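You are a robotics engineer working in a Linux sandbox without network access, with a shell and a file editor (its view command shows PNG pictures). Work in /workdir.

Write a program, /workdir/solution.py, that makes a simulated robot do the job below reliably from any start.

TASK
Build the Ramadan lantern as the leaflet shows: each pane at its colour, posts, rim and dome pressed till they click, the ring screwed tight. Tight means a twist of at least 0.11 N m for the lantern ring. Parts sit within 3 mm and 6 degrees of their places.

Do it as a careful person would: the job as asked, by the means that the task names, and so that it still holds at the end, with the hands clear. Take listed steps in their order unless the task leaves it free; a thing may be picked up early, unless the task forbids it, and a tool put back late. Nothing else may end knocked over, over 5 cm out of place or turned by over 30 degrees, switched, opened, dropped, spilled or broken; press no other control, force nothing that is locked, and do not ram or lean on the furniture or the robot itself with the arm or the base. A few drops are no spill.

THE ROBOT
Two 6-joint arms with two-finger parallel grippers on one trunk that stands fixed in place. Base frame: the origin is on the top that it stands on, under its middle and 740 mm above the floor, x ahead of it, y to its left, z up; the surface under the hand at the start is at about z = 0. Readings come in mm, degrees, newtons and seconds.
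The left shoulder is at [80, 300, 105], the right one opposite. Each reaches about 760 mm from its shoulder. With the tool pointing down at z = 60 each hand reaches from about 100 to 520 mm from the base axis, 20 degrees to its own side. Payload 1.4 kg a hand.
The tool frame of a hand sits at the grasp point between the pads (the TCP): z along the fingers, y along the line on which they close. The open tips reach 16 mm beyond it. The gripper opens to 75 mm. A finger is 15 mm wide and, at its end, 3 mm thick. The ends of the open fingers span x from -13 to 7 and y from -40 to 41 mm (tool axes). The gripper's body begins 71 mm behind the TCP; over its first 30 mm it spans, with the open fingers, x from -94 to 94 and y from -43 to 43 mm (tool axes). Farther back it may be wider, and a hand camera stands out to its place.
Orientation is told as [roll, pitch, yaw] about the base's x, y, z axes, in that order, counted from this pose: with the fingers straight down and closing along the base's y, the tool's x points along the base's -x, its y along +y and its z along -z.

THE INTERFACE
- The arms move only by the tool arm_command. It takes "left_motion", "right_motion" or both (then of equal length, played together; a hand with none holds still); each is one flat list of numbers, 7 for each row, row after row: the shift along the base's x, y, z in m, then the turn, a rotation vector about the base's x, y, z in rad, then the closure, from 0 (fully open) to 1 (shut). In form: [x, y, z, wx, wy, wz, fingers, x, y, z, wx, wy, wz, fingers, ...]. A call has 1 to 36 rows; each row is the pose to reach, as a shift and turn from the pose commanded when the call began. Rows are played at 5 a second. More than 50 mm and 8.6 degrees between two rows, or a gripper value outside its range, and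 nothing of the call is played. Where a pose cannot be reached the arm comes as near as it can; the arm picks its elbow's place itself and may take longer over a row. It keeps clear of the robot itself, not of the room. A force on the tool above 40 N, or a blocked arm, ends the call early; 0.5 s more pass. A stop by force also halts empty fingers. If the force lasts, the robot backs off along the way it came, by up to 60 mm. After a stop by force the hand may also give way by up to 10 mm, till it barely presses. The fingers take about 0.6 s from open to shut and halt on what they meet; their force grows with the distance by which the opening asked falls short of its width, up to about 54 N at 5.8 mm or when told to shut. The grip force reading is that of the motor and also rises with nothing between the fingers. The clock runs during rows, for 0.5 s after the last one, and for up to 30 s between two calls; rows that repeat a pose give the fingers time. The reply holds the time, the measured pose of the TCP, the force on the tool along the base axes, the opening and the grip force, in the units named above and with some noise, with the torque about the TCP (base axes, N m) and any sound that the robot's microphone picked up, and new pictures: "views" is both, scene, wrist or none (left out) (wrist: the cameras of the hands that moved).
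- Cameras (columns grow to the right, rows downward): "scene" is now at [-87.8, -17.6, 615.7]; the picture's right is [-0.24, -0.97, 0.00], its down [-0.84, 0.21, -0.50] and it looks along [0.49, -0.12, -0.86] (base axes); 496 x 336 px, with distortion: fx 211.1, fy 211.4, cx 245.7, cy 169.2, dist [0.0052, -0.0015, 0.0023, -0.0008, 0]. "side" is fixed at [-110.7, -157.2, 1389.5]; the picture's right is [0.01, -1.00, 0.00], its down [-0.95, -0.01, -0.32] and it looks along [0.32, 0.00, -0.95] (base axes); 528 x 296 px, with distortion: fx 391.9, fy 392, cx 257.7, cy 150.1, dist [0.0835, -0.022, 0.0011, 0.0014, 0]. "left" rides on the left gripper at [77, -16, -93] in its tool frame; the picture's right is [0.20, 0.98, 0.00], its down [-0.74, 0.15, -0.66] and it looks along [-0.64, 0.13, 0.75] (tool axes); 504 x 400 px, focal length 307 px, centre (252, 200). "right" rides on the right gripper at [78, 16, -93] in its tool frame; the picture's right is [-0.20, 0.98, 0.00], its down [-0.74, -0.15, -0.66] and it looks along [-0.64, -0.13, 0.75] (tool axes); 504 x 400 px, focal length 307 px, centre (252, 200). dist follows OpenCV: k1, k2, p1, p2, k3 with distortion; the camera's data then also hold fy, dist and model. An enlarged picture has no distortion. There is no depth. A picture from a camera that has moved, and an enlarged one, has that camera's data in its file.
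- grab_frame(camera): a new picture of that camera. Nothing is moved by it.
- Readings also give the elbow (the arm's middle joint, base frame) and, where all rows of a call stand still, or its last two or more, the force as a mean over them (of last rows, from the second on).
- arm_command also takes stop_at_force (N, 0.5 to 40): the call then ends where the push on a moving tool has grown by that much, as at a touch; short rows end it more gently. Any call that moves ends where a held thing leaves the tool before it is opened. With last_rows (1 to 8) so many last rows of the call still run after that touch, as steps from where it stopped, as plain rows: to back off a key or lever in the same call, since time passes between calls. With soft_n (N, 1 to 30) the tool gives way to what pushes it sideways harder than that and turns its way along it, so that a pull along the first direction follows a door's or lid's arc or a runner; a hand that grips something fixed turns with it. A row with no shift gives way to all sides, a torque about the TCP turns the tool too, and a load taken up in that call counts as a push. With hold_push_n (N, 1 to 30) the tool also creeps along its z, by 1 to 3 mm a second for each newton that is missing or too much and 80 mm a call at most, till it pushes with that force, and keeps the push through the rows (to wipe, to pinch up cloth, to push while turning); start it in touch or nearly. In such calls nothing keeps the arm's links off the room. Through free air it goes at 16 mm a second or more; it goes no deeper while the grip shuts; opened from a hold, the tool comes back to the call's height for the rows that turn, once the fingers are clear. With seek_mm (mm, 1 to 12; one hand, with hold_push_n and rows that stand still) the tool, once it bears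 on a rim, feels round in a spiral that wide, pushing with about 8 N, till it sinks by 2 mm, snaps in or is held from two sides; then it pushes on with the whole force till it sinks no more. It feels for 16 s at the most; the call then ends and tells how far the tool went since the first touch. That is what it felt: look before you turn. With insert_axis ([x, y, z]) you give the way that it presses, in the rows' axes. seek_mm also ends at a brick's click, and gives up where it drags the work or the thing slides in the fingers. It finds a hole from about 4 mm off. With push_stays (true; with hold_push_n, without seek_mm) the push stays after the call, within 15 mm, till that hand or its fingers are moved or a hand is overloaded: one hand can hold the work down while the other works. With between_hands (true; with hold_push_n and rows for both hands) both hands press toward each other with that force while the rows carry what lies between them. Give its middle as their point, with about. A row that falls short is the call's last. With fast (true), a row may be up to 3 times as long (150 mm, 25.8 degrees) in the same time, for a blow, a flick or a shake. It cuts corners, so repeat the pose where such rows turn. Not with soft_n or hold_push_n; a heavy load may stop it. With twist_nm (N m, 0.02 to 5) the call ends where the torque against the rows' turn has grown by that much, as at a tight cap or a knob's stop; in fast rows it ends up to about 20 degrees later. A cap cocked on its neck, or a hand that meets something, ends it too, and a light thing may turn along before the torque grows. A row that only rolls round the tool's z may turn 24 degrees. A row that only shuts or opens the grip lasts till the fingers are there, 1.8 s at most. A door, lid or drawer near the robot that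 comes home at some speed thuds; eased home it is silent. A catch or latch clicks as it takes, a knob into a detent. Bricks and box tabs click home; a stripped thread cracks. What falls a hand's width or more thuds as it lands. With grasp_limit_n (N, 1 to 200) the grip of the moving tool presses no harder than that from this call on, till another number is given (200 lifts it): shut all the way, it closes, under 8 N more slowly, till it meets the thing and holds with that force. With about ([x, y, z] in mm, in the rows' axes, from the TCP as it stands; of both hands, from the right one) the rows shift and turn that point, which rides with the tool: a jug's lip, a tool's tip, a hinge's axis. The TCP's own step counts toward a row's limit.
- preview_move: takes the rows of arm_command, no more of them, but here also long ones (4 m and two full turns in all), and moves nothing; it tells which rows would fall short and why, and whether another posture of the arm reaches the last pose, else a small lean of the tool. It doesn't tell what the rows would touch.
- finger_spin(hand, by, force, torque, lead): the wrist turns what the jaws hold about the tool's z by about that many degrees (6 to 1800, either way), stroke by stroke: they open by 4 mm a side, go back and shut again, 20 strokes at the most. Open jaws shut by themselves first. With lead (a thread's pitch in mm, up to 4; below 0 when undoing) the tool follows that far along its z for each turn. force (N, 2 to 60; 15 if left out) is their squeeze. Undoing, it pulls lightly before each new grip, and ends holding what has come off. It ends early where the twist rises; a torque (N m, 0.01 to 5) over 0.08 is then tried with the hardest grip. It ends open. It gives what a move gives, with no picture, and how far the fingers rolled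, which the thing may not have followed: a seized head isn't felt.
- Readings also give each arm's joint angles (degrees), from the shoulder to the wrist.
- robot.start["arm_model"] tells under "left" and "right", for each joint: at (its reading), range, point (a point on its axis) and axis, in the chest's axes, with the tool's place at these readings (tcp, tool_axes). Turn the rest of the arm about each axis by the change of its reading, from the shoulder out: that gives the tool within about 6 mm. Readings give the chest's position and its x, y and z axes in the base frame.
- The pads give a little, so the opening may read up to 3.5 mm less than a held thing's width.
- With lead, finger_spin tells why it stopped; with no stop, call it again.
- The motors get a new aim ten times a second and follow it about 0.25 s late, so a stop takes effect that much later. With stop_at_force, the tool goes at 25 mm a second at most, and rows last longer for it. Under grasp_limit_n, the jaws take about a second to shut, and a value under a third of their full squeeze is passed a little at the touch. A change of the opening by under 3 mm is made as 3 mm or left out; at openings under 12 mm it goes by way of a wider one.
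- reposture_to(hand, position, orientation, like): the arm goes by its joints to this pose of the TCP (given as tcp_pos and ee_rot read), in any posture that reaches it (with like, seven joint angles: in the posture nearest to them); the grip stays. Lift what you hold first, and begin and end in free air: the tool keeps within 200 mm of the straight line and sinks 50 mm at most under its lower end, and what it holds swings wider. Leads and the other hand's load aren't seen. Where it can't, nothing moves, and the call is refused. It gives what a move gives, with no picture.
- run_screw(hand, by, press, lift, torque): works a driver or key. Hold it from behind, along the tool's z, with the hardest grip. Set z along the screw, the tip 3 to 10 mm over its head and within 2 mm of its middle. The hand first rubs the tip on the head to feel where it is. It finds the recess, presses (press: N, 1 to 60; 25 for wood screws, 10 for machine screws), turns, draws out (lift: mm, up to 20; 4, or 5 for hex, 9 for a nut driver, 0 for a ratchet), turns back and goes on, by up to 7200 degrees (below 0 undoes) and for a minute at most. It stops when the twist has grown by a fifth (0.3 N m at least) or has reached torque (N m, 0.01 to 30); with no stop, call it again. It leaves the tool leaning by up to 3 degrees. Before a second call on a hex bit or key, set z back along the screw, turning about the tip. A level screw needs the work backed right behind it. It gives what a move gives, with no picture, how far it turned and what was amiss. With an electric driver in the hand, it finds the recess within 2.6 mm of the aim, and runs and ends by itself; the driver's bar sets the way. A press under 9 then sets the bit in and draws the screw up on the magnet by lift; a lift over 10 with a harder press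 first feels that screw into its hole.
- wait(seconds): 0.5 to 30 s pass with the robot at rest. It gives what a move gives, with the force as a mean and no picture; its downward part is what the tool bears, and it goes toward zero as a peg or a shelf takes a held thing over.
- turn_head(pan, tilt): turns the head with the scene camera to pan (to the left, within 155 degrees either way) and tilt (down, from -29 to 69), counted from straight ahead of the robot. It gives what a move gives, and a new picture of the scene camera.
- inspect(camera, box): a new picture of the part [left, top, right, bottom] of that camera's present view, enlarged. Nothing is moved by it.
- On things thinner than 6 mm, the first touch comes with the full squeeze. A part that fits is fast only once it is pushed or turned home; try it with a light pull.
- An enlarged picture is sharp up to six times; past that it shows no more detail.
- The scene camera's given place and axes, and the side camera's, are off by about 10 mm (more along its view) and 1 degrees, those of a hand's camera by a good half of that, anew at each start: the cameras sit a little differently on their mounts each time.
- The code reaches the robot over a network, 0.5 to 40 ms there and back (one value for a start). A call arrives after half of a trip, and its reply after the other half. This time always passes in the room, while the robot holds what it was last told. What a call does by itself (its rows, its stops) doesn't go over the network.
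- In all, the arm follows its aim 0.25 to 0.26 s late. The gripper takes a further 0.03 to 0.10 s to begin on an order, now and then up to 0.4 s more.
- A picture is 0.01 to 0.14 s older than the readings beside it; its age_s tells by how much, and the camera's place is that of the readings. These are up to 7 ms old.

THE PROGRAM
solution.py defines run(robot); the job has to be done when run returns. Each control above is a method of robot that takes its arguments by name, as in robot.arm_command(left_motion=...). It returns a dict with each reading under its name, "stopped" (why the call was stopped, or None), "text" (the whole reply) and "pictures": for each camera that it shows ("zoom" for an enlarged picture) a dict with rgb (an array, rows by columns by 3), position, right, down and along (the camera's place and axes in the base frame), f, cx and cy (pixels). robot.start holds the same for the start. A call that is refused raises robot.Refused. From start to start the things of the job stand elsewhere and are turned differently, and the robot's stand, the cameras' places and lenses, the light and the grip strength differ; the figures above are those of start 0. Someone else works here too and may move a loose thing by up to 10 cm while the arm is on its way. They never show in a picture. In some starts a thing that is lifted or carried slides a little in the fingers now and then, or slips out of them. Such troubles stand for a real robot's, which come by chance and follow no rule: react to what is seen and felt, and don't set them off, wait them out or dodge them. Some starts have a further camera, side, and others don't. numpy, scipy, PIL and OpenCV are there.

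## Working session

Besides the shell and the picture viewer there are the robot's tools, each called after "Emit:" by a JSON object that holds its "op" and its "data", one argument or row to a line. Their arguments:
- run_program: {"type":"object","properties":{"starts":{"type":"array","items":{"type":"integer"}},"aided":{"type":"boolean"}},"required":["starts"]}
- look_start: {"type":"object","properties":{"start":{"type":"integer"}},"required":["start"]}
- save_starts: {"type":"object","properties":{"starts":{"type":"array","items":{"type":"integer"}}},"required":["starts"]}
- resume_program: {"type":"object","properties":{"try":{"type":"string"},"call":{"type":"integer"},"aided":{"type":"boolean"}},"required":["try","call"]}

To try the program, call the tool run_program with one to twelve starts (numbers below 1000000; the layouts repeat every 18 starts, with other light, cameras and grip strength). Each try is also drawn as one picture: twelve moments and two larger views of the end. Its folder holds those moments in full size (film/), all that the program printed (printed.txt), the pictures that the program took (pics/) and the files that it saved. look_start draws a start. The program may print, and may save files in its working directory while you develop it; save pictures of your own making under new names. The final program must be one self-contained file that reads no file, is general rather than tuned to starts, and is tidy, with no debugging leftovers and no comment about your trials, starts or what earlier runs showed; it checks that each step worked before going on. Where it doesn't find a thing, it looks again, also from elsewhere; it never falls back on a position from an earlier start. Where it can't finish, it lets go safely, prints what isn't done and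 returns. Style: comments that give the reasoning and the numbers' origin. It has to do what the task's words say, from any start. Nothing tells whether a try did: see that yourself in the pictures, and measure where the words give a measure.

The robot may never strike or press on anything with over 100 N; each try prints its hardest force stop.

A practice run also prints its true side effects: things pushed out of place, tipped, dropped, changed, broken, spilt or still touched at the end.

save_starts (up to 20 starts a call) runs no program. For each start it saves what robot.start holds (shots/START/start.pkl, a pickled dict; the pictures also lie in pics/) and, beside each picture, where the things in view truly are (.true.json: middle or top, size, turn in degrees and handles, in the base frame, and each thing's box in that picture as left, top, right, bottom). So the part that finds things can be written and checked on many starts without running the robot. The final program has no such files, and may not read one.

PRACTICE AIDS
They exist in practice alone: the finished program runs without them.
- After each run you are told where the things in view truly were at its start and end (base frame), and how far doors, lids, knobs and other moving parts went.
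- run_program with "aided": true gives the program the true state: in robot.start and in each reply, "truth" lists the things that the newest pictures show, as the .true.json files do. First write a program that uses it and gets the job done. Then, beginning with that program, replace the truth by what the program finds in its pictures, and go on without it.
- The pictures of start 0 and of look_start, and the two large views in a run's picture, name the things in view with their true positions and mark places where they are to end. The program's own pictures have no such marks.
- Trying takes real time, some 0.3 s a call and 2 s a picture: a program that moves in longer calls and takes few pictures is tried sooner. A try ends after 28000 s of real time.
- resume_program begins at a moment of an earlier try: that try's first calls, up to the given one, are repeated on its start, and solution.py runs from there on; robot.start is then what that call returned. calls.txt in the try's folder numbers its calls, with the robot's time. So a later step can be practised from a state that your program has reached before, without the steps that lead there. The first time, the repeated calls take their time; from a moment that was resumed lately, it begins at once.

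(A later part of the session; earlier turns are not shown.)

```bash
cd /workdir && cat dev/arm.py dev/cell.py
```

```text
# ---------------------------------------------------------------- driving a soft arm
# Both figures were read off the arm: the stiffness from how far it trails under a known push, the
# friction from how far a command has to reverse before a joint follows.

STIFFNESS = np.array([80.0, 80, 80, 10, 10, 10])        # N m per rad
FRICTION = np.array([0.3, 0.5, 0.55, 0.45, 0.42, 0.35])     # degrees
# What is wrong with an arm's readings, as first guess and spread: each joint's offset and play
# (degrees), its flex (degrees per N m), and the camera's seat (mm, degrees).
ERRORS = np.r_[[0.0] * 6, [0.13] * 6, [0, 0.07, 0.03, 0.4, 0.6, 0], [0.0] * 6]
SPREAD = np.r_[[1.5] * 3, [3.0] * 3, [0.08] * 6, [0.01, 0.04, 0.04, 0.2, 0.2, 0.2], [6.0] * 3, [1.0] * 3]
MASSES = ((1, 1.2, (0, 0, 170)), (2, 0.9, (-50, 0, 140)), (3, 0.45, (0, 0, 60)), (5, 0.9, (-35, 0, -110)))


def torques(hand, q, link, point, force):
    """The torque (N m) at each joint from a force (N) on a point of this link."""
    frames = links(hand, q)
    at = frames[link] @ np.r_[point, 1.0]
    return np.stack([np.sum(f[..., :3, axis] * np.cross(at[..., :3] - f[..., :3, 3], force), -1) * (j <= link)
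                     for j, (f, axis) in enumerate(zip(frames[:5] + frames[4:5], (2, 1, 1, 1, 0, 2)))], -1) / 1000


def weight_torques(hand, q):
    return sum(torques(hand, q, link, point, -9.81 * mass * Z) for link, mass, point in MASSES)


def misreading(errors, lag, load):
    """True minus read joint angles; lag (-1 to 1) tells to which side each joint's play is taken up."""
    return errors[:6] - errors[6:12] * lag + errors[12:18] * load


def camera_pose(pic):
    return pose(Rot.from_matrix(np.array([pic['right'], pic['down'], pic['along']]).T).as_matrix(), pic['position'])


class Arm:
    """One arm. All poses and joint angles that go in or come out are true ones, not readings."""

    def __init__(self, cell, hand):
        self.cell, self.hand, self.other = cell, hand, None
        self.errors, self.slack = ERRORS.copy(), 20.0
        self.lag, self.side, self.sag, self.free_sag = np.zeros((4, 6))
        self.closure, self.push, self.shoulder = 0.0, np.zeros(6), np.array([60, 300 * SIDE[hand], 0])
        self.held = self.grip = self.held_width = None      # what it holds, the pose of that in the tool, the opening
        self.take(cell.robot.start)
        self.aim = fk(hand, self.q)
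        self.mount = inv(self.aim) @ camera_pose(cell.robot.start['pictures'][hand])

    def take(self, reply):
        roll, pitch, yaw = reply[self.hand + '_ee_rot']
        self.q = ik(self.hand, shifted(*reply[self.hand + '_tcp_pos']) @ rz(yaw) @ ry(pitch) @ rx(roll) @ DOWN)
        self.width = float(reply[self.hand + '_width'])
        self.force, self.torque = (np.array(reply.get(self.hand + key, np.zeros(3)), float) for key in ('_contact_force', '_ft_torque'))

    @property
    def joints(self):
        return self.q + misreading(self.errors, self.lag, weight_torques(self.hand, self.q) - self.push)

    @property
    def T(self):
        return fk(self.hand, self.joints)

    def camera(self, joints, errors=None):
        return fk(self.hand, joints) @ self.mount @ small((self.errors if errors is None else errors)[18:])

    def margin(self, joints):
        return margin(joints - self.errors[:6])

    def hold(self, thing, grip):
        self.held, self.grip, self.held_width = thing, grip, self.width

    def load(self):
        return np.c_[apply(self.grip, self.held.skin), np.zeros(len(self.held.skin))] if self.held else None

    def balls(self):
        centres, radii = arm_balls(self.hand, self.joints, self.width, self.load())
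        return centres[0], radii + self.slack

    def torques(self, wrench, point=(0, 0, 0)):
        """The joint torques that put this force (N) and moment (N m), in base axes, on a point of the tool."""
        force, moment = np.asarray(wrench[:3], float), np.asarray(wrench[3:], float)
        moment = moment + np.cross(self.T[:3, :3] @ point, force) / 1000
        return np.r_[force / 1000, moment] @ jacobian(self.hand, self.joints)

    def wrench(self, point=(0, 0, 0)):
        """The force and moment that the joints' springs now put on a point of the tool, beyond their friction."""
        lead = ik(self.hand, self.aim) - self.q - self.sag - FRICTION * self.side
        return np.linalg.solve(np.array([self.torques(w, point) for w in np.eye(6)]).T, np.radians(lead) * STIFFNESS)

    def relax(self, rows=4):
        """Take the push off, where the tool stands."""
        self.follow([self.joints] * rows, push=np.linspace(self.push, 0 * self.push, rows + 1)[1:], touching=True, rest=2)

    def follow(self, path, push=0.0, rest=2, touching=False, leeway=0.8, **options):
        """Play a path of postures, one to a row.

        The command runs ahead of each joint by its friction and by the sag that was last seen in free air.
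        push holds joint torques to exert, for all rows or for each: it is asked for as a lead on the springs."""
        path = np.atleast_2d(path)
        push = np.broadcast_to(push, path.shape)
        sides = [self.side]
        for step in np.diff(np.vstack([self.joints, path]), axis=0):
            sides.append(np.clip(sides[-1] + step / 0.08, -1, 1))
        sides = np.array(sides[1:])
        reads = path - misreading(self.errors, sides, weight_torques(self.hand, path) - push)
        orders = reads + FRICTION * sides + self.sag + np.degrees(push / STIFFNESS)
        orders = np.clip(orders, LIMITS[:, 0] + 0.5, LIMITS[:, 1] - 0.5)
        rows = [ik(self.hand, self.aim)]
        for order in orders:
            parts = int(stride(self.hand, np.array([rows[-1], order]))[0] / 40) + 1
            rows += list(np.linspace(rows[-1], order, parts + 1)[1:])
        rows = fk(self.hand, np.array(rows[1:] + rows[-1:] * rest))
        before = self.q
        for batch in np.array_split(rows, math.ceil(len(rows) / 36)):
            motion = [float(x) for T in batch for x in
                      (*(T[:3, 3] - self.aim[:3, 3]) / 1000, *turn_between(self.aim, T), self.closure)]
            reply = self.cell.call('arm_command', **{self.hand + '_motion': motion}, **options)
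            self.aim = batch[-1]
            if reply['stopped'] or 'out of reach' in reply['text']:
                # The command has been cut back to somewhere unknown. The force reading tells how far it leads.
                lead = np.degrees(self.torques(-np.r_[self.force, self.torque]) / STIFFNESS) * (not reply['stopped'])
                self.aim, self.push = fk(self.hand, self.q + lead), np.zeros(6)
                raise Stopped('the %s arm fell short: %s' % (self.hand, reply['stopped'] or 'out of reach'))
        # The motors went along the plan, bent so that it ends where they were read; the play trails them.
        went = reads + (self.q - reads[-1]) * np.linspace(0, 1, len(reads) + 1)[1:, None]
        for step in np.diff(np.vstack([before, went]), axis=0):
            self.lag = np.clip(self.lag + step / np.maximum(self.errors[6:12], 0.03), -1, 1)
        self.side, self.push = sides[-1], push[-1]
        if not touching:
            self.sag = np.clip(orders[-1] - self.q - FRICTION * self.side, self.free_sag - leeway, self.free_sag + leeway)

    def travel(self, goal, parking=False):
        """Go to a posture or pose by a free way, slowly where it is tight and at the way's corners."""
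        goal = goal if goal.ndim == 1 else ik(self.hand, goal)
        if self.margin(goal) < 0:
            raise Trouble('the %s arm cannot reach its goal' % self.hand)
        if arms_apart(self, np.linspace(self.joints, goal, 8)[1:]).min() < 30 and not parking:
            self.other.park()
        way, path = route(self, goal), []
        for a, b in zip(way, way[1:]):
            postures, along = leg(self.hand, a, b, 6.0)
            speed = np.minimum(0.6 * clearance(self, postures), 0.7 * np.minimum(along, along[-1] - along))
            rows = np.r_[0, np.cumsum(np.diff(along) / np.clip(speed[1:] + 5, 6, 36))]
            share = np.interp(np.linspace(0, rows[-1], int(rows[-1]) + 2)[1:], rows, np.linspace(0, 1, len(rows)))
            path += list(a + share[:, None] * (b - a))
        self.follow(path, leeway=3.0)
        self.free_sag = self.sag

    def park(self):
        """Go high above this arm's own side of the table, out of the other's way."""
        home = ik(self.hand, shifted(230, 300 * SIDE[self.hand], 240) @ ry(-25) @ DOWN)
        if np.abs(self.joints - home).max() > 5:
            self.travel(home, parking=True)

    def line(self, *goals, step=5.0, push=0.0, **options):
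        """Move the tool straight from pose to pose, so many mm to a row, while the push changes evenly."""
        poses = [self.T]
        for goal in goals:
            start = poses[-1]
            shift, spin = goal[:3, 3] - start[:3, 3], turn_between(start, goal)
            n = int(max(norm(shift), 100 * norm(spin)) / step) + 1
            poses += [pose(turn(spin * k / n) @ start[:3, :3], start[:3, 3] + shift * k / n) for k in range(1, n + 1)]
        path = ik(self.hand, np.array(poses[1:]))
        if self.margin(path).min() < -2:
            raise Trouble('the %s arm cannot follow a straight line there' % self.hand)
        self.follow(path, np.linspace(self.push, np.broadcast_to(push, 6), len(path) + 1)[1:], **options)

    def settle(self, goal, point=(0, 0, 0), within=0.8, tries=3):
        """Correct in free air until this point of the tool is where the goal pose has it."""
        for _ in range(tries):
            if norm(apply(self.T, point) - apply(goal, point)) < within:
                break
            self.line(goal)

    def fingers(self, opening, **options):
        """Set the opening (mm; 0 is the full squeeze) while the arm's command stays as it is."""
        self.closure = float(np.clip(1 - opening / FULL_OPENING, 0, 1))
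        motion = [0.0] * 6 + [self.closure]
        self.cell.call('arm_command', **{self.hand + '_motion': motion}, **options)     # the row waits for the fingers


# ---------------------------------------------------------------- the robot as a whole, and its calibration

MAST = [Piece(None, lathe([(45, 0), (45, 25)], 8), rough=True), Piece(None, block((-22, 22), (-22, 22), (0, 700)), rough=True)]


class Cell:
    """The robot, what it knows of the room, and the pictures by which it has measured its own errors."""

    def __init__(self, robot):
        self.robot, self.things = robot, [Thing('mast', MAST, shifted(-10), 5.0)]
        self.arms = {hand: Arm(self, hand) for hand in SIDE}
        self.left, self.right = self.arms.values()
        self.left.other, self.right.other = self.right, self.left
        self.lens = dict(robot.start['pictures'])
        self.base = Thing('base', base_model(['glass'] * 6), turns=6)
        self.things.append(self.base)
        self.walls, self.racks, self.parts, self.site = [], [], [], None     # the site is where the base is to stand
        self.floor = 100.0      # until the table has been searched, the hands stay above anything on it
        self.head_error, self.sightings, self.marks = np.zeros(6), [], []

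    def obstacles(self):
        return [t for t in self.things + self.walls if t.T is not None and t not in (self.left.held, self.right.held)]

    def nearest_arm(self, thing):
        return min(self.arms.values(), key=lambda arm: norm(thing.T[:3, 3] - arm.shoulder))

    def parts_in(self, holder):
        return [t for t in self.things if t.holder is holder]

    def put(self, thing, T):
        """Note where a thing is; what stands in it goes with it."""
        thing.T = T
        for part in self.parts_in(thing):
            part.T = None if T is None else T @ part.seat

    def set_in(self, part, holder, seat):
        part.holder, part.seat, part.T = holder, seat, holder.T @ seat

    def whole(self, thing):
        """The model of a thing with all that stands in it."""
        return thing.model + [q.placed(part.seat) for part in self.parts_in(thing) for q in part.model]

    def call(self, control, **arguments):
        try:
            reply = getattr(self.robot, control)(**arguments)
        except self.robot.Refused as refusal:
            raise Trouble('%s was refused: %s' % (control, refusal))
        for arm in self.arms.values() if 'left_tcp_pos' in reply else ():
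            arm.take(reply)
            if arm.held:
                arm.held.T = arm.T @ arm.grip
                arm.held.clicked |= 'snap' in str(reply.get('heard'))
        return reply

    def camera(self, name):
        if name == 'scene':
            return camera_pose(self.lens[name]) @ small(self.head_error)
        return self.arms[name].camera(self.arms[name].joints)

    def look(self, name, points=None, border=8.0, box=None):
        """A picture from this camera, enlarged (up to six times) so that it just shows the points."""
        lens = self.lens[name]
        size = np.array(lens['rgb'].shape[1::-1])
        if points is not None:
            d = apply(inv(self.camera(name)), points)
            depth = np.maximum(d[:, 2:], 30.0)
            low = np.clip((lens['f'] * (d[:, :2] - border) / depth).min(0) + (lens['cx'], lens['cy']), 0, size)
            high = np.clip((lens['f'] * (d[:, :2] + border) / depth).max(0) + (lens['cx'], lens['cy']), 0, size)
            half = size * np.clip(((high - low) / size).max(), 1 / 6, 1) / 2
            middle = np.clip((low + high) / 2, half, size - half)
            box = np.r_[middle - half, middle + half]
        box = [int(round(x)) for x in ((0, 0, *size) if box is None else box)]
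        pic = self.call('inspect', camera=name, box=box)['pictures']['zoom']
        if name != 'scene':     # the camera's place has more digits than the tool's reading
            arm = self.arms[name]
            arm.q = ik(name, camera_pose(pic) @ inv(arm.mount))
            if arm.held:
                arm.held.T = arm.T @ arm.grip
        blockers = [b for a in self.arms.values()
                    for b in arm_blockers(a.hand, a.joints, a.width)[-1 if a.hand == name else 0:]]
        view = View(pic, self.camera(name), blockers)
        view.name = name
        view.readings = None if name == 'scene' else (arm.q, arm.lag, weight_torques(name, arm.q) - arm.push)
        return view

    def posed(self, name, readings, errors):
        """Where a camera was at these readings, if the robot has these errors."""
        if name == 'scene':
            return camera_pose(self.lens[name]) @ small(errors[name])
        q, lag, load = readings
        return self.arms[name].camera(q + misreading(errors[name], lag, load), errors[name])

    def sight(self, view, found, mark):
        """Keep a fitted pose for the calibration: that of a numbered flat thing, or (None) of the hand's own fingers."""
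        floor = np.r_[[0.3] * 3, [0.001] * 3]
        weights = np.linalg.cholesky(np.linalg.inv(0.3 * found.cov + np.diag(floor ** 2))).T
        self.sightings.append((view.name, view.readings, inv(view.T) @ found.T, weights, mark))

    def calibrate(self):
        """Find the errors of both arms and the head, and the marks' places, that agree best with all sightings."""
        def unpack(x):
            return {'left': x[:24], 'right': x[24:48], 'scene': x[48:54]}, x[54:].reshape(-1, 3)

        def misfit(x, sighting):
            errors, marks = unpack(x)
            name, readings, seen, weights, mark = sighting
            if mark is None:
                off = inv(self.arms[name].mount @ small(errors[name][18:]) @ seen)
            else:
                off = inv(self.posed(name, readings, errors) @ seen) @ shifted(*marks[mark][:2]) @ rz(marks[mark][2])
            return weights @ (sixes(off) * np.r_[1, 1, 1, np.radians([1, 1, 1])])

        x = np.r_[self.left.errors, self.right.errors, self.head_error, np.ravel(self.marks)]
        guess = np.r_[ERRORS, ERRORS, np.zeros(6), x[54:]]
        spread = np.r_[SPREAD, SPREAD, 8, 8, 15, 1, 1, 1, np.full(len(x) - 54, 1e3)]
        own = {'left': range(24), 'right': range(24, 48), 'scene': range(48, 54)}
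        for _ in range(3):
            H, g = np.diag(spread ** -2.0), (guess - x) / spread ** 2
            for sighting in self.sightings:
                mark = sighting[-1]
                used = [*own[sighting[0]], *([] if mark is None else range(54 + 3 * mark, 57 + 3 * mark))]
                r = misfit(x, sighting)
                J = np.array([misfit(x + 1e-3 * np.eye(len(x))[k], sighting) - r for k in used]).T / 1e-3
                trust = 1 / (1 + r @ r / 100) if len(self.sightings) > 8 else 1.0
                H[np.ix_(used, used)] += trust * J.T @ J
                g[used] -= trust * J.T @ r
            x = x + np.linalg.solve(H, g)
        errors, marks = unpack(x)
        self.left.errors, self.right.errors, self.head_error, self.marks = *errors.values(), list(marks)
        return [norm(misfit(x, sighting)) for sighting in self.sightings]


def measure_fingers(cell, arm):
    """See where the open fingers are in the hand's own camera, which ties that camera to the fingertips."""
    view = cell.look(arm.hand, box=(126, 60, 378, 260))
    view.blockers = []
    model = hand_model(round(arm.width))
    found = fit([view], model, arm.T, 6, 0.5, search=16, reach=5)
    found = fit([view], model, found.T, 3, 0.5)
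    if found.good(0.7):
        cell.sight(view, found, None)
    return found.good(0.7)


def calibrate_arm(cell, arm, count):
    """Look at the base from postures as unlike as possible, and learn the arm's errors as the views come in."""
    base, visited, seen, fingers, fresh = cell.base, [arm.joints], 0, False, arm.slack > 0
    arm.closure = 0.0
    for _ in range(2 * count):
        choices = viewpoints(arm, apply(base.T, (0, 0, 20)), (190, 400))
        if seen >= count or not len(choices):
            break
        unlike = cdist(choices, visited).min(1)
        visited.append(choices[np.argmax(unlike) if seen else np.argmin(np.abs(unlike - 30))])
        arm.travel(visited[-1])
        fingers = fingers or measure_fingers(cell, arm)
        doubt = 45.0 if fresh and seen < 3 else 15.0
        view, blockers = cell.look(arm.hand, apply(base.T, base.points), doubt), others(cell, base)
        found = fit([view], base.model, base.T, doubt, doubt / 7, doubt, blockers=blockers, reach=7)
        found = fit([view], base.model, found.T, 10, 3, blockers=blockers)
        if found.good(0.55, 80):
            seen += 1
            cell.sight(view, found, len(cell.marks) - 1)
            cell.calibrate()
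            base.T = shifted(*cell.marks[-1][:2]) @ rz(cell.marks[-1][2])
        note('calib', arm.hand, arm.joints, found.share, found.count, cell.marks[-1], view=view, items=[(base.model, found.T)])
    if seen < 3 or not fingers:
        raise Trouble('the %s hand cannot be calibrated' % arm.hand)
    arm.slack = 0.0


def calibrate(cell, count):
    """Have all three cameras look at the base where it now stands."""
    base = cell.base
    overlook(cell)
    found = glance(cell, 'scene', base, search=25, shift=20, tilt=2)
    if not found.good(0.5, 80):
        raise Trouble('the base is not where it was')
    cell.marks.append(np.r_[base.T[:2, 3], heading(base.T[:, 0])])
    cell.sight(found.view, fit([found.view], base.model, found.T, 10, 2), len(cell.marks) - 1)
    try:
        for arm in cell.arms.values():
            calibrate_arm(cell, arm, count)
    except Trouble:
        # The base may have been moved between two views, which would spoil the sums.
        cell.sightings = [s for s in cell.sightings if s[-1] != len(cell.marks) - 1]
        raise
    note('calibrated', np.array(cell.calibrate()), cell.head_error, cell.left.errors[:6], cell.right.errors[:6])
```

```bash
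cd /workdir && cat dev/find.py dev/dbg.py dev/main.py
```

```text
# ---------------------------------------------------------------- finding things on the table

TABLE = block(np.arange(92, 560, 4), np.arange(-780, 720, 4), (0,))     # all that either arm can reach
OVERLOOK = np.array([0, -22, 62, 80, 0, 0.0])       # the hand high up, out of the head's sight of the table


class Pattern:
    """A thing in one of the ways that it rests on the table, for a search over all places and turns."""

    def __init__(self, model, rest, period):
        self.model = [Piece(q.colour, q.points, q.normal) for q in model if q.colour in MATERIALS.keys() - {'gap', 'bore'}]
        points = apply(rest, np.vstack([q.points for q in model]))
        self.rest, self.height, self.radius = rest, points[:, 2].max(), np.linalg.norm(points[:, :2], axis=1).max()
        self.blur = np.clip(self.radius / 24, 2.0, 10.0)
        self.yaws = np.linspace(0, period, math.ceil(np.radians(period) * self.radius / (2.5 * self.blur)), endpoint=False)

    @functools.lru_cache(2000)
    def probes(self, slope, yaw):
        """Points just inside and outside its outline, and their colours, for an eye that looks along x and so far down."""
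        eye = shifted(z=self.height / 2) @ ry(90 + slope) @ rz(-90) @ shifted(z=-600)
        scale = min(1.5, 140 / math.hypot(self.radius, self.height / 2))
        view = View({'rgb': np.zeros((8, 8, 3)), 'f': 600 * scale, 'cx': 160, 'cy': 160}, eye)
        view.h = view.w = 320
        T = rz(yaw) @ self.rest
        spots, n, colours = outline(view, self.model, T)
        some = np.linspace(0, len(spots) - 1, min(len(spots), 60)).astype(int)
        spots, out = apply(T, spots[some]), self.blur * n[some] @ view.R[:, :2].T
        return np.stack([spots - out, spots + 1.4 * out]), colours[some]

    def search(self, view, spots, blockers):
        """The best score (0 to 1) at each of these spots of the table, and the yaw that gives it."""
        scores, yaws = np.zeros((2, len(spots)))
        middle = spots + Z * self.height / 2
        shown = np.flatnonzero(view.inside(view.project(middle)) & (view.depth(middle) > 80))
        if not len(shown):
            return scores, yaws
        k = view.f / np.median(view.depth(middle[shown]))
        free = 1 - view.mask([apply(T, q.points) for model, T in view.blockers + blockers for q in model], k).astype(np.float32)
        free[[0, -1]] = free[:, [0, -1]] = 0
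        around = cv2.blur(view.map(self.model[0].colour) * free, (int(1.5 * min(self.radius, 60) * k) + 1,) * 2)
        shown = shown[sample(around, view.project(middle[shown])) > 0.1]
        ray = middle[shown] - view.o
        bearing = np.degrees(np.arctan2(ray[:, 1], ray[:, 0]))
        slopes = 12 * np.round(np.degrees(np.arctan2(-ray[:, 2], np.hypot(*ray.T[:2]))) / 12)
        maps = {c: np.dstack([cv2.GaussianBlur(view.map(c), (0, 0), 0.6 * self.blur * k), free])
                for c in {q.colour for q in self.model}}
        for slope in np.unique(slopes):
            group, bearings = shown[slopes == slope], bearing[slopes == slope]
            frames = (inv(view.T) @ shifted(*spots[group].T) @ rz(bearings))[:, :3].astype(np.float32)
            for yaw in self.yaws:
                points, colours = self.probes(slope, yaw)
                total, seen = 0, np.full(len(group), 0.25 * len(colours) + 1)      # so a mostly hidden thing scores low
                for c in set(colours):
                    d = frames[:, :, :3] @ points[:, colours == c].reshape(-1, 3).T.astype(np.float32) + frames[:, :, 3:]
                    uv = np.stack([view.c[i] + view.f * d[:, i] / np.maximum(d[:, 2], 1) for i in (0, 1)], -1)
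                    inner, outer = np.split(sample(maps[c], uv), 2, axis=1)
                    weight = inner[..., 1] * outer[..., 1]
                    total = total + np.sum(weight * np.clip(inner[..., 0] - outer[..., 0], -0.3, 1), 1)
                    seen = seen + weight.sum(1)
                better = total / seen > scores[group]
                scores[group[better]], yaws[group[better]] = (total / seen)[better], (bearings + yaw)[better]
        return scores, yaws


def candidates(cell, thing, views, rests, count=3):
    """The poses on the table at which the thing matches these views best, with their scores, best first."""
    found, own = [], [thing] + cell.parts_in(thing)
    for rest in rests:
        symmetric = thing in cell.parts and abs(rest[2, 2]) > 0.99
        pattern = Pattern(cell.whole(thing), rest, 360 / len(thing.alike) if symmetric else 360)
        spots = TABLE[np.all(TABLE[:, :2] % (4 if pattern.blur < 4 else 8) < 4, 1)]
        spots = spots[table_gaps(cell, spots, own, 1.0) > -15]
        scores, yaws = np.array([pattern.search(view, spots, others(cell, *own)) for view in views]).transpose(1, 0, 2)
        yaws, scores = yaws[scores.argmax(0), np.arange(len(spots))], scores.max(0)
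        for _ in range(count):
            k = np.argmax(scores)
            found.append((scores[k], shifted(*spots[k]) @ rz(yaws[k]) @ rest))
            scores[np.linalg.norm(spots - spots[k], axis=1) < max(25, 0.6 * pattern.radius)] = 0
    return [(score, T) for score, T in sorted(found, key=lambda f: -f[0])[:count] if score > 0.12]


def others(cell, *things):
    """What may stand in the way of a look at these things."""
    return [(t.model, t.T) for t in cell.things if t.T is not None and t not in things and t.lumps[0].colour]


def glance(cell, camera, thing, guess=None, search=12.0, shift=(10, 10, 2), tilt=(0.7, 0.7, 10), reach=3.0):
    """Fit a thing, with all that stands in it, to a new picture enlarged to where it is thought to be."""
    guess = thing.T if guess is None else guess
    model, blockers = cell.whole(thing), others(cell, thing, *cell.parts_in(thing))
    view = cell.look(camera, apply(guess, np.vstack([q.points for q in model])), search + 6)
    found = fit([view], model, guess, shift, tilt, search, pose(p=guess[:3, 3]), blockers, reach)
    found.view = view
    note('see', camera, thing.name, found.T, sixes(inv(guess) @ found.T), found.share, found.count, view=view, items=[(model, found.T)], blockers=blockers)
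    return found


def see(arm, thing, **doubt):
    """Look at a thing with this hand's camera and, if it is about where it was, put its pose right."""
    found = glance(arm.cell, arm.hand, thing, **doubt)
    if found.good(0.45):
        arm.cell.put(thing, found.T)
        thing.slack = 0.0
    return found.good(0.45)


def turn_to(arm, target, distances, ignore=()):
    """Go to the nearest posture that gives this hand's camera a clear look at the target, from above and aslant."""
    choices = viewpoints(arm, target, distances, turns=45, tilts=(0, 35))
    if len(choices):
        choices = choices[np.argsort(np.linalg.norm(choices - arm.joints, axis=1))[:25]]
        blockers = others(arm.cell, *ignore)
        covered = [hidden(eye, target + circle(12, 0, 6), blockers).sum() for eye in arm.camera(choices)[:, :3, 3]]
        arm.travel(choices[np.argmin(covered)])
    return len(choices) > 0


def look_over(arm, thing):
    """Go and see a thing as a whole before the hand comes near it."""
    near, own = 170 + thing.radius, [thing] + arm.cell.parts_in(thing)
    return not turn_to(arm, apply(thing.T, thing.middle), (near, near + 90), own) or see(arm, thing, search=20)


def overlook(cell):
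    for arm in cell.arms.values():
        if np.abs(arm.joints - OVERLOOK).max() > 8:
            arm.travel(OVERLOOK, parking=True)


def head_views(cell):
    """The whole table in eight enlarged pictures."""
    overlook(cell)
    return [cell.look('scene', block(x, (y - 200, y + 200), (0, 100)), 0)
            for x in ((120, 340), (300, 560)) for y in (-510, -170, 170, 510)]


def hand_views(cell, near):
    """Pictures from the hands of what lies behind things for the head, beginning near this point."""
    for spot in sorted(block((190, 430), (-520, -290, -60, 170, 380), (20,)), key=lambda p: norm(p - near)):
        for arm in sorted(cell.arms.values(), key=lambda arm: abs(norm(spot - arm.shoulder) - 330)):
            if not arm.held and turn_to(arm, spot, (260, 380)):
                yield [cell.look(arm.hand)]
                break


def pick_out(cell, thing, views, rests):
    """Check the likeliest places in a closer picture each, and note the thing at the one that fits best."""
    best = (0, None)
    for score, guess in candidates(cell, thing, views, rests):
        if score < best[0]:
            break
        found = glance(cell, views[0].name, thing, guess, 8, 12, (1.5, 1.5, 10), max(4, thing.radius / 18))
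        note('candidate', thing.name, score, found.share, found.count)
        if found.good(0.5, 20) and score * found.share ** 2 > best[0]:
            # The fit was free to leave the table, since the camera's place is unsure; the line of sight leads back to it.
            eye, seen, meant = found.view.o, apply(found.T, thing.middle), apply(guess, thing.middle)
            spot = eye + (seen - eye) * (meant - eye)[2] / (seen - eye)[2]
            best = (score * found.share ** 2, shifted(*spot) @ rz(np.degrees(found.x[5])) @ shifted(*-meant) @ guess)
    cell.put(thing, best[1])
    thing.slack = 3.0
    return best[1] is not None


def locate(cell, thing, views=None):
    """Search the table for a thing: with the head, and then with the hands' cameras."""
    last = TABLE.mean(0) if thing.T is None else thing.T[:3, 3]
    thing.holder = None
    cell.put(thing, None)
    floor, cell.floor = cell.floor, 100.0       # it may stand anywhere, so the hands keep above it
    try:
        if not pick_out(cell, thing, views or head_views(cell), thing.rests) \
                and not any(pick_out(cell, thing, views, thing.rests) for views in hand_views(cell, last)):
            raise Trouble('the %s is nowhere to be seen' % thing.name)
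    finally:
        cell.floor = floor


def find_wall(views, outward, offsets):
    """The wall that faces this way: it is where the table's grey meets the walls' colour."""
    line = offsets[:, None, None] * outward + np.arange(-800, 800, 10)[:, None] * np.cross(Z, outward)
    scores = 0
    for view in views:
        table, wall, beyond = (sample(view.map(colour), view.project(line + d * outward))
                               for colour, d in (('table', -4), ('wall', 4), ('wall', 16)))
        shown = view.inside(view.project(line)) & (line[..., 0] > 0)
        scores = scores + np.sum(table * np.minimum(wall, beyond) * shown, 1)
    note('wall', outward, offsets[np.argmax(scores)], scores.max())
    return Thing('wall', [Piece(None, block((0, 400), (-1000, 1000), (0, 900)))],
                 rz(heading(outward)) @ shifted(offsets[np.argmax(scores)]))


def find_room(cell, views, leaflet, slack):
    """Note the three walls and the leaflet's stand, which is taken to be solid behind the sheet."""
    cell.walls = []
    if not pick_out(cell, leaflet, [cell.look('scene')], leaflet.rests):
        raise Trouble('the leaflet is not seen')
    sheet = leaflet.points
    cell.walls = [Thing('stand', [Piece(None, np.vstack([sheet, sheet + 150 * X]))], leaflet.T)] \
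        + [find_wall(views, way, np.arange(near, 850, 2.0)) for way, near in ((X, 400), (Y, 330), (-Y, 330))]
    for wall in cell.walls:
        wall.slack = slack


def colour_scores(view, points, blockers=()):
    """How well those of the points that are in sight match each of the panes' colours."""
    points = points[~hidden(view.o, points, view.blockers + list(blockers))]
    return [sample(view.map(colour), view.project(points)).sum() / (len(points) + 1) for colour in COLOURS]


def read_marks(cell):
    """The colour of the mark at each of the base's six slots."""
    base = cell.base
    view = cell.look('scene', apply(base.T, base.points))
    mark = block((55.5, 57, 58.5), np.arange(-12, 13, 4), (BASE_TOP,))
    scores = np.array([colour_scores(view, apply(base.T @ rz(60 * k + 30), mark)) for k in range(6)])
    note('marks', scores.max(1), scores.argmax(1), np.sort(scores, 1)[:, 1])
    if scores.max(1).min() < 0.3:
        raise Trouble("the base's colour marks cannot be read")
    return [COLOURS[k] for k in scores.argmax(1)]


def match_panes(cell, rack, marks):
    """For each pane in the rack, the slot whose mark it matches; done for all together, so that each slot gets one."""
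    panes = cell.parts_in(rack)
    view = cell.look('scene', apply(rack.T, np.vstack([q.points for q in cell.whole(rack)])))
    face = block(np.arange(-17, 18, 4), (0,), np.arange(30, 99, 4))
    scores = np.array([colour_scores(view, apply(pane.T, face), others(cell, pane)) for pane in panes])
    _, slots = linear_sum_assignment(-scores[:, [COLOURS.index(colour) for colour in marks]])
    note('panes', scores.max(1), scores.argmax(1), np.sort(scores, 1)[:, 1], slots)
    if any(COLOURS[k] != marks[slot] for k, slot in zip(scores.argmax(1), slots)):
        raise Trouble("the panes' colours do not match the base's marks")
    return slots


# ---- dev only
import pickle, time, traceback, os
np.set_printoptions(precision=2, suppress=True, linewidth=200)
DBG = dict(n=0, t0=time.time(), truth={}, time=0, calls=0, draw=True, stop=None, go_on=True)
def show(T): return np.r_[T[:3, 3], Rot.from_matrix(T[:3, :3]).as_euler('xyz', degrees=True)]
def fmt(a):
    if isinstance(a, tuple): a = np.array(a, float)
    if isinstance(a, np.ndarray): return ' '.join(str((show(a) if a.shape == (4, 4) else a).round(1 if a.size and np.abs(a).max() > 2 else 2)).split()).replace('[ ', '[').replace(' ]', ']').replace('. ', ' ')
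    return '%.2f' % a if isinstance(a, float) else str(a)
def where(e): return ' < '.join('%s:%d' % (f.name, f.lineno) for f in traceback.extract_tb(e.__traceback__)[:0:-1][:7])
def drawn(v, items, blockers=()):
    im = np.clip(v.rgb[:, :, ::-1] * 1.25, 0, 255).astype(np.uint8).copy()
    for model, T, *bl in items:
        P, n, c = outline(v, model, T, bl[0] if bl else blockers)
        if not len(P): continue
        uv = v.project(apply(T, P)); off, cl = find_edges(v, uv, n, c, 3); kk = v.f / max(60, np.median(v.depth(apply(T, P))))
        for p, o, k in zip(uv, off, cl):
            cv2.circle(im, tuple(np.round(p * 8).astype(int)), 6, (0, 255, 0) if k > 0.17 and abs(o) < max(1.2, .4 * kk) else (255, 0, 255), -1, cv2.LINE_AA, 3)
    return im
def note(*a, view=None, items=(), blockers=()):
    tag = ''
    if view is not None and DBG['draw']:
        DBG['n'] += 1; tag = '#%d@%d' % (DBG['n'], view.call)
        cv2.imwrite('v%03d.jpg' % DBG['n'], drawn(view, items, blockers), [cv2.IMWRITE_JPEG_QUALITY, 85])
    with open('log.txt', 'a') as f: print('c%d' % DBG['calls'], *map(fmt, a), tag, file=f)
_call = Cell.call
def _logged(self, control, **k):
    DBG['calls'] += 1
    t = time.time(); r = _call(self, control, **k); DBG[control] = DBG.get(control, 0) + time.time() - t; DBG['last'] = r if 'left_contact_force' in r else DBG.get('last'); DBG['time'] = r.get('time', DBG['time'])
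    if r.get('truth'):
        with open('truth.txt', 'a') as f: print(DBG['calls'], [(t['name'], t.get('centre'), t.get('yaw'), t.get('size')) for t in (r['truth']['things'] if isinstance(r['truth'], dict) else r['truth'])], file=f)
    extra = [l for l in r['text'].split('\n') if not l.startswith(('time', 'left_', 'right_', 'chest', 'head', 'right j', 'left j'))]
    if control == 'arm_command' and (extra or r['stopped']) or r.get('heard'): note('  TEXT', extra)
    return r
Cell.call = _logged
_look = Cell.look
def _looked(self, *a, **k):
    v = _look(self, *a, **k); v.call = DBG['calls']; return v
Cell.look = _looked
def save_state(cell, name):
    plain = lambda o, keys: {k: getattr(o, k) for k in keys if hasattr(o, k)}
    ix = lambda t: cell.things.index(t) if t else None
    st = dict(calls=DBG['calls'], cell=dict(plain(cell, ('floor', 'head_error', 'sightings', 'marks', 'site')), lens={k: {**{a: b for a, b in v.items() if a != 'rgb'}, 'rgb': np.zeros(v['rgb'].shape[:2] + (0,))} for k, v in cell.lens.items()}),
              arms={h: dict(plain(a, ('errors', 'slack', 'lag', 'side', 'sag', 'free_sag', 'closure', 'grip', 'push', 'aim', 'mount', 'q', 'width', 'held_width')), held=ix(a.held)) for h, a in cell.arms.items()},
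              things=[dict(plain(t, ('name', 'T', 'slack', 'seat', 'place', 'home', 'clicked')), holder=ix(t.holder), colours=[q.colour for q in t.model]) for t in cell.things],
              walls=[(w.name, w.points, w.T, w.slack) for w in cell.walls])
    pickle.dump(st, open('s%04d_%s.pkl' % (DBG['calls'], name.replace(' ', '_')), 'wb'))
def load_state(cell, path):
    st = pickle.load(open(path, 'rb')); DBG['calls'] = st['calls']; cell.__dict__.update(st['cell'])
    cell.walls = [Thing(n, [Piece(None, P)], T, s) for n, P, T, s in st['walls']]
    for t, d in zip(cell.things, st['things']):
        colours = d.pop('colours'); t.__dict__.update(d); t.holder = None if d['holder'] is None else cell.things[d['holder']]
        if t is cell.base: t.model = base_model(colours[2::2])
        elif t.name.endswith('pane'): t.model = pane_model(colours[0])
    for h, a in cell.arms.items():
        a.__dict__.update(st['arms'][h]); a.held = None if a.held is None else cell.things[a.held]
class Enough(BaseException): pass
_persist = persist
def persist(cell, thing, step, tries=5):
    top = not DBG.get('depth'); DBG['depth'] = DBG.get('depth', 0) + 1
    def guarded(cell, thing):
        save_state(cell, thing.name)
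        try: return step(cell, thing)
        except Trouble: raise
        except Exception as e: note('CRASH', repr(e), where(e)); raise Trouble('CRASH ' + repr(e) + where(e))
    guarded.__name__ = getattr(step, '__name__', 'pull')
    try:
        if top and DBG['stop'] and thing.name.endswith(DBG['stop']): raise Enough
        return _persist(cell, thing, guarded, tries)
    except Trouble:
        if not (top and DBG['go_on'] and thing.name.endswith(('candle', 'pane'))): raise
        print('SKIPPED', thing.name); note('SKIPPED', thing.name); clear_hands(cell); cell.parts.remove(thing)
    finally: DBG['depth'] -= 1
def run(robot):
    import cProfile, pstats
    pr = cProfile.Profile(); cell = Cell(robot); furnish(cell); DBG['cell'] = cell
    try:
        try: pr.runcall(main, cell); print('BUILT'); note('BUILT')
        except Trouble as e: print('GAVE UP', e); note('GAVE UP', e)
        except Enough: print('ENOUGH')
        save_state(cell, 'end'); clear_hands(cell)
    except Exception as e: print('CRASH', where(e), repr(e)); note('CRASH', repr(e), where(e))
    pstats.Stats(pr, stream=open('prof.txt', 'w')).sort_stats('cumtime').print_stats(45)
    print('real %.0f sim %.0f calls %d arm %.0f pics %.0f' % (time.time() - DBG['t0'], DBG['time'], DBG['calls'], DBG.get('arm_command', 0), DBG.get('inspect', 0)))
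    if DBG['stop']: robot.turn_head(pan=150, tilt=-20)
def main(cell): build(cell)
def run(robot):
    cell = Cell(robot)
    furnish(cell)
    try:
        build(cell)
        print('The lantern is built.')
    except Trouble as trouble:
        missing = [part.name for part in cell.parts if part.holder is not cell.base]
        print('Giving up: %s. Not done: %s.' % (trouble, ', '.join(missing + ['tightening the ring'])))
    clear_hands(cell)
```

```bash
cd /workdir && cat dev/skills.py
```

```text
# ---------------------------------------------------------------- taking a thing

class Hold:
    """Ways to take a thing: tool poses on it, what each costs, the opening to come with and its width there.

    bear is how far below the grasp to aim where the fingertips are to rest on a shoulder of the part."""

    def __init__(self, poses, costs, opening, width, bear=0.0):
        self.poses, self.costs = poses.reshape(-1, 4, 4), np.broadcast_to(costs, poses.shape[:-2]).ravel()
        self.opening, self.width, self.bear = opening, width, bear


def held_at(point, tilt, pad=(2, 0, 8)):
    """Tool poses that point along a part's x, tilted so far, and have this point of it on this spot of the pads."""
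    return shifted(*point) @ ry(-np.asarray(tilt, float)) @ DOWN @ shifted(*-np.array(pad, float))


def on_axis(height, tilts):
    """Grasps on a round part with the fingertips' low corners at this height."""
    return held_at((0, 0, height + 4 * np.tan(np.radians(tilts))), tilts, (3, 0, TIP))


def ease(arm, poses, opening, ignore):
    """How comfortably the empty arm takes each of these tool poses: joint range to spare plus room.

    Other things being equal, the wrist is best left unrolled."""
    postures = ik(arm.hand, poses)
    spare = arm.margin(postures)
    score = np.full(spare.shape, -np.inf)
    if np.any(spare > 2):
        room = clearance(arm, postures[spare > 2], opening, ignore, loaded=False, alone=True, enough=12.0)
        score[spare > 2] = np.where(room > 0, np.minimum(spare[spare > 2], 14) + room, -np.inf)
    return score - 0.03 * np.abs(postures[..., 5])


def approach(T, distance):
    """The tool pose so far before a grasp: between straight up and straight back along the fingers."""
    away = np.asarray(Z - 0.6 * T[..., :3, 2])
    out = np.array(T)
    out[..., :3, 3] += distance * away / np.linalg.norm(away, axis=-1, keepdims=True)
    return out


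def ease_at(arm, poses, opening, ignore, height=30.0):
    """The same for a whole visit to each of these grasps: coming up to it, and moving straight up or down there."""
    score = ease(arm, poses, opening, ignore)
    for others_too in (approach(poses, 40), shifted(z=height) @ poses):
        open_yet = np.isfinite(score)
        score[open_yet] = np.minimum(score[open_yet], ease(arm, others_too[open_yet], opening, ignore))
    return score


def choose_grasp(cell, part, holds, goals, hover):
    """The way to take a part with which both taking it and setting it down at one of the goals are easiest.

    Returns the arm, the hold, the tool's pose on the part and the part's pose, turned to suit; or None."""
    best, choice = -np.inf, None
    for arm, hold in itertools.product(cell.arms.values(), holds):
        take = ease_at(arm, (part.T @ part.alike)[:, None] @ hold.poses, hold.opening, [part]) - hold.costs
        usable = np.flatnonzero(np.isfinite(take).any(0))
        if len(usable):
            score = take[:, usable] + ease_at(arm, goals[:, None] @ hold.poses[usable], hold.opening, [part], hover).max(0)
            i, j = np.unravel_index(np.argmax(score), score.shape)
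            if score[i, j] > best:
                best, choice = score[i, j], (arm, hold, hold.poses[usable[j]], part.T @ part.alike[i])
    note('grasp', part.name, best, *((choice[0].hand, choice[2], ik(choice[0].hand, choice[3] @ choice[2])) if choice else ()))
    return choice


def take(arm, part, hold, grasp):
    """Come up to a part, looking at it on the way, and close on it."""
    # A part in a holder is held to its place but may lean; on the table it is the other way round.
    doubt = {'shift': (4, 4, 2), 'tilt': (2, 2, 3)} if part.holder else {}
    arm.closure = 1 - hold.opening / FULL_OPENING
    arm.travel(approach(part.T @ grasp, 40))
    if not see(arm, part, search=14, **doubt):
        raise Trouble('the %s is not where it was' % part.name)
    arm.line(approach(part.T @ grasp, 14))
    see(arm, part, search=0, **doubt)
    if hold.bear:
        arm.settle(shifted(z=9) @ part.T @ grasp, (2, 0, TIP))
        arm.line(shifted(z=-hold.bear) @ part.T @ grasp, step=3, touching=True)
    else:
        arm.settle(part.T @ grasp, (2, 0, 8), 1.5, 2)
    off = sixes(inv(arm.T) @ part.T @ grasp)
    note('at grasp', off)
    arm.fingers(0)
    note('closed', arm.width, DBG['last'][arm.hand + '_gripper_force'])
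    if not max(hold.width - 5.0, 1.0) < arm.width < hold.width + 2.5:
        arm.fingers(hold.opening)
        arm.line(approach(arm.T, 40))
        raise Trouble('the fingers missed the %s' % part.name)
    # The pads have centred the part between them and turned it flat against them.
    part.holder, part.seat, part.clicked = None, None, False
    arm.hold(part, small(off * [1, 0, 1, 0, 1, 0]) @ inv(grasp))


def grab(cell, part, holds, goals, hover):
    """Take and lift a part so that it can be set down at one of the goals. Returns the arm, or None if no grasp will do."""
    for arm in cell.arms.values():
        if arm.held is part:
            return arm
    choice = choose_grasp(cell, part, holds, goals, hover)
    whole = part.holder or part
    if whole is part or whole.slack:
        arm = choice[0] if choice else cell.nearest_arm(part)
        if not look_over(arm, whole):
            raise Trouble('the %s is not where it was' % whole.name)
        choice = choose_grasp(cell, part, holds, goals, hover)
    if choice:
        arm, hold, grasp, part.T = choice
        take(arm, part, hold, grasp)
        arm.line(shifted(z=30) @ arm.T)
        note('lifted', arm.width)
        return arm


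def easiest(arm, goals, hover):
    """Of the poses that would all do for the held part, the one that the arm reaches best."""
    score = ease_at(arm, goals @ inv(arm.grip), arm.width + 10, [arm.held], hover)
    if np.isinf(score.max()):
        raise Trouble('the %s cannot be brought to its place as it is held' % arm.held.name)
    return np.argmax(score)


def let_go(arm, gap=14.0):
    """Open the fingers by so much and draw them away."""
    part, arm.held = arm.held, None
    arm.fingers(min(arm.width + gap, FULL_OPENING))
    arm.line(approach(arm.T, 35))
    return part


# ---------------------------------------------------------------- bringing a part into the lantern

def lantern_body(cell, without=None):
    """The base with what is built into it. Panes and candle stand loosely, so nothing is measured by them."""
    model, parts = list(cell.base.model), [part for part in cell.parts_in(cell.base) if part is not without]
    for part in parts:
        for q in part.model:
            colour = 'gold' if q.colour == 'brass' else q.colour
            model.append(Piece(colour, q.points, q.normal, q.rough or colour in COLOURS + ('wax', 'white')).placed(part.seat))
    return Body(model, cell.base.T, (3, 3, 2), (0.6, 0.6, 1.2), blockers=others(cell, cell.base, *parts))


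def facing(camera, target):
    return angle(target - camera[:3, 3], camera[:3, :3] @ (0, -0.2, 1)) < 25


def watch(arm, target):
    """See to it that a second camera has this spot in view, past the lantern and across the holding hand's own view.

    That is the head's or the other hand's where they are, if they will do; else the other hand goes to a better place."""
    cell, other = arm.cell, arm.other
    choices = np.vstack([other.joints, other.joints, viewpoints(other, target, (190, 330), 1200, 80, (15, 75))])
    blockers = others(cell, arm.held) + arm_blockers(arm.hand, arm.joints, arm.width)
    spots, own = target + np.vstack([circle(7, 2, 6), circle(7, 18, 6)]), unit((target - cell.camera(arm.hand)[:3, 3])[:2])
    cameras = other.camera(choices)
    cameras[0] = cell.camera('scene')
    sight = target - cameras[:, :3, 3]
    sight /= np.linalg.norm(sight, axis=1, keepdims=True)
    score = np.abs(sight[:, 0] * own[1] - sight[:, 1] * own[0]) - np.abs(sight[:, 2] + 0.5) \
        - 0.003 * np.linalg.norm(choices - other.joints, axis=1) + 0.02 * np.minimum(arms_apart(other, choices), 50)
    score[:2] += 0.5, 0.3 if facing(cameras[1], target) else -9
    shortlist = np.union1d(np.argsort(-score)[:60], [0, 1])
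    shown = np.array([1 - hidden(T[:3, 3], spots, blockers).mean() for T in cameras[shortlist]])
    for best in shortlist[np.argsort(-score[shortlist] - 2.5 * shown)[:3]]:
        note('watch', best, len(choices), sight[best], score[best], shown[list(shortlist).index(best)])
        with contextlib.suppress(Trouble):
            return best < 2 or other.travel(choices[best], parking=True)


def measure(arm, part, search=0.0):
    """See the part and the lantern in the same pictures, so that no error of the arm comes between them.

    One camera tells little of a slide along its line of sight, so all three look. Returns the part's fit."""
    cell = arm.cell
    lantern = lantern_body(cell, part)
    around = apply(cell.base.T, np.vstack([q.points for q in lantern.model if not q.rough]))
    points = np.vstack([apply(part.T, part.points), around[around[:, 2] > part.T[2, 3] - 125]])
    near = cell.look(arm.hand, points, 8 + search)
    fit_together([(near, lantern, None)], 8)
    note('lantern', lantern.x[:3], np.degrees(lantern.x[3:]), lantern.share, lantern.count)
    if not lantern.good(0.3, 30):
        note('  ', view=near, items=[(lantern.model, lantern.T, lantern.blockers)])
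        raise Trouble('the lantern is not where it was')
    cell.put(cell.base, lantern.T)
    views = []
    for name in ['scene'] + [arm.other.hand] * facing(cell.camera(arm.other.hand), points.mean(0)):
        far, seen = cell.look(name, points, 8 + search), lantern_body(cell, part)
        fit_together([(far, seen, None)], 8)
        note('  far', name, seen.x[:3], seen.share, seen.count)
        if seen.good(0.5, 50):
            far.place(inv(seen.motion) @ far.T)
            views.append(far)
    # A part that has slid in the fingers may also have swung about the pads.
    tries, pads, loose = [], arm.T @ shifted(2, 0, 8), 2.0 if search else 1.0
    for swing in (0, -9, 9, -18, 18) if search and part is arm.held else (0,):
        lantern = lantern_body(cell, part)
        if part is arm.held:
            body = Body(part.model, pads @ ry(swing) @ inv(pads) @ part.T, loose * np.array([1.3, 0.4, 1.3]),
                        loose * np.array([0.5, 1.3, 0.5]), pads, others(cell, part))
        else:
            body = Body(part.model, part.T, (loose, loose, 3), (1.5, 1.5, 6), blockers=others(cell, part))
        fit_together([(near, lantern, None), (near, body, None)] + [(far, body, lantern) for far in views], search)
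        tries.append((body, lantern))
        note('held', swing, body.x[:3], np.degrees(body.x[3:]), body.share, body.count, 'rel', inv(lantern.T) @ body.T)
        if body.good(0.5):
            break
    body, lantern = max(tries, key=lambda pair: pair[0].share * pair[0].count)
    for v in views: v.place(lantern.motion @ v.T)  # DBG
    cell.put(cell.base, lantern.T)
    for v in [near] + views: note('  ', view=v, items=[(part.model, body.T, others(cell, part)), (lantern.model, lantern.T, lantern.blockers)])
    if body.good(0.3) and part is arm.held:
        part.T, arm.grip = body.T, inv(arm.T) @ body.T
    return body


def tool_for(arm, place):
    """The tool pose that has the held part at this pose on the base."""
    return arm.cell.base.T @ place @ inv(arm.grip)


def offset(arm, place):
    """Shift (mm) and turn (degrees) of the held part from this pose on the base."""
    return sixes(inv(arm.cell.base.T @ place) @ arm.T @ arm.grip)


def bring(arm, place):
    """Carry the held part to this pose on the base, and see how it lies in the hand."""
    cell = arm.cell
    cell.put(cell.base, level(cell.base.T))
    arm.travel(tool_for(arm, place))
    watch(arm, apply(cell.base.T @ place, (0, 0, 0)))
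    if not measure(arm, arm.held, 6).good(0.3) and not measure(arm, arm.held, 14).good(0.3):
        raise Trouble('the %s is not seen in the hand' % arm.held.name)


def hover(arm, place, point=(0, 0, 0)):
    """Bring this point of the held part to where it is at this pose on the base, going by fresh pictures."""
    arm.line(tool_for(arm, place))
    for _ in range(3):
        measure(arm, arm.held)
        miss = norm(apply(arm.held.T, point) - apply(arm.cell.base.T @ place, point))
        arm.settle(tool_for(arm, place), apply(arm.grip, point), tries=2)
        note('hover', miss, offset(arm, place))
        if miss < 3.0:
            break


# Where to try next (mm) when a part bears on the edge of its opening.
NUDGES = [(0, 0), (0, 0)] + [tuple(p[:2]) for p in circle(2.5, 0, 3)]


def pecks(arm, entry, point=(0, 0, 0), depth=4.5):
    """Lower the held part into an opening, which it meets at the pose entry; where it bears, rub it round lightly.

    Yields each time that the part has sunk in, and goes on trying for as long as it is asked to."""
    def sunk():
        return (apply(arm.cell.base.T @ entry, point) - apply(arm.held.T, point))[2]

    for nudge in NUDGES:
        there = shifted(*nudge) @ entry
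        hover(arm, shifted(z=3) @ there, point)
        arm.line(tool_for(arm, shifted(z=-depth) @ there), step=2, touching=True)
        note('peck', nudge, sunk(), offset(arm, entry), arm.force)
        for radius in (1.6, 3.2):
            if sunk() < 0.45 * depth:
                round_trip = np.vstack([circle(radius, -depth, 8), (radius, 0, -depth), (0, 0, -depth)])
                arm.line(*[tool_for(arm, shifted(*p) @ there) for p in round_trip], step=2, touching=True)
                note('rub', radius, sunk(), offset(arm, entry), arm.force)
        if sunk() > 0.45 * depth:
            yield
        arm.line(shifted(z=max(4 + sunk(), 2)) @ arm.T, step=3, touching=True)
    raise Trouble('the %s finds no way into its place' % arm.held.name)


def downward(arm, force, point=(0, 0, 0)):
    """The joint torques that push this point of the held part straight down with so many newtons."""
    return arm.torques(np.r_[-force * Z, 0, 0, 0], apply(arm.grip, point))


def press(arm, seat, forces, point=(0, 0, 0)):
    """Press the held part straight down at this point of it, harder and harder, until it clicks."""
    for force in forces:
        there = shifted(z=-max(offset(arm, seat)[2], 0) - 1) @ arm.T
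        arm.line(there, step=1, push=downward(arm, force, point), touching=True)
        note('press', force, arm.held.clicked, offset(arm, seat), arm.force, arm.width)
        if arm.held.clicked:
            break
    arm.relax()
    return arm.held.clicked


def lower(arm, seat, beyond):
    """Let a loosely fitting part down to its seat; the command goes so far beyond it. Tells whether it got there."""
    arm.line(tool_for(arm, shifted(z=-beyond) @ seat), step=2, touching=True)
    note('lowered', offset(arm, seat), arm.force)
    return offset(arm, seat)[2] < 3.5


def check_seat(arm, part, search=0.0):
    """See whether a part that is not held sits at the seat that it was brought to. If it is only near it, note where it is."""
    cell, seat = arm.cell, part.seat
    part.holder, part.T = None, cell.base.T @ seat
    found = measure(arm, part, search)
    off = sixes(inv(cell.base.T @ seat) @ found.T)
    note('LEFT', part.name, off, found.share, found.count)
    if found.good(0.3) and norm(off[:3]) < 4.5 and norm(off[3:5]) < 6 and (part.clicked or not part.clicks):
        cell.set_in(part, cell.base, seat)
    elif found.good(0.5):
        part.T = found.T
    return found.good(0.5) or part.holder is cell.base


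def leave(arm, gap):
    """Let go of the part and see that it sits in its place."""
    part = let_go(arm, gap)
    check_seat(arm, part)
    if part.holder is None:
        raise Trouble('the %s is not seen in its place' % part.name)
```

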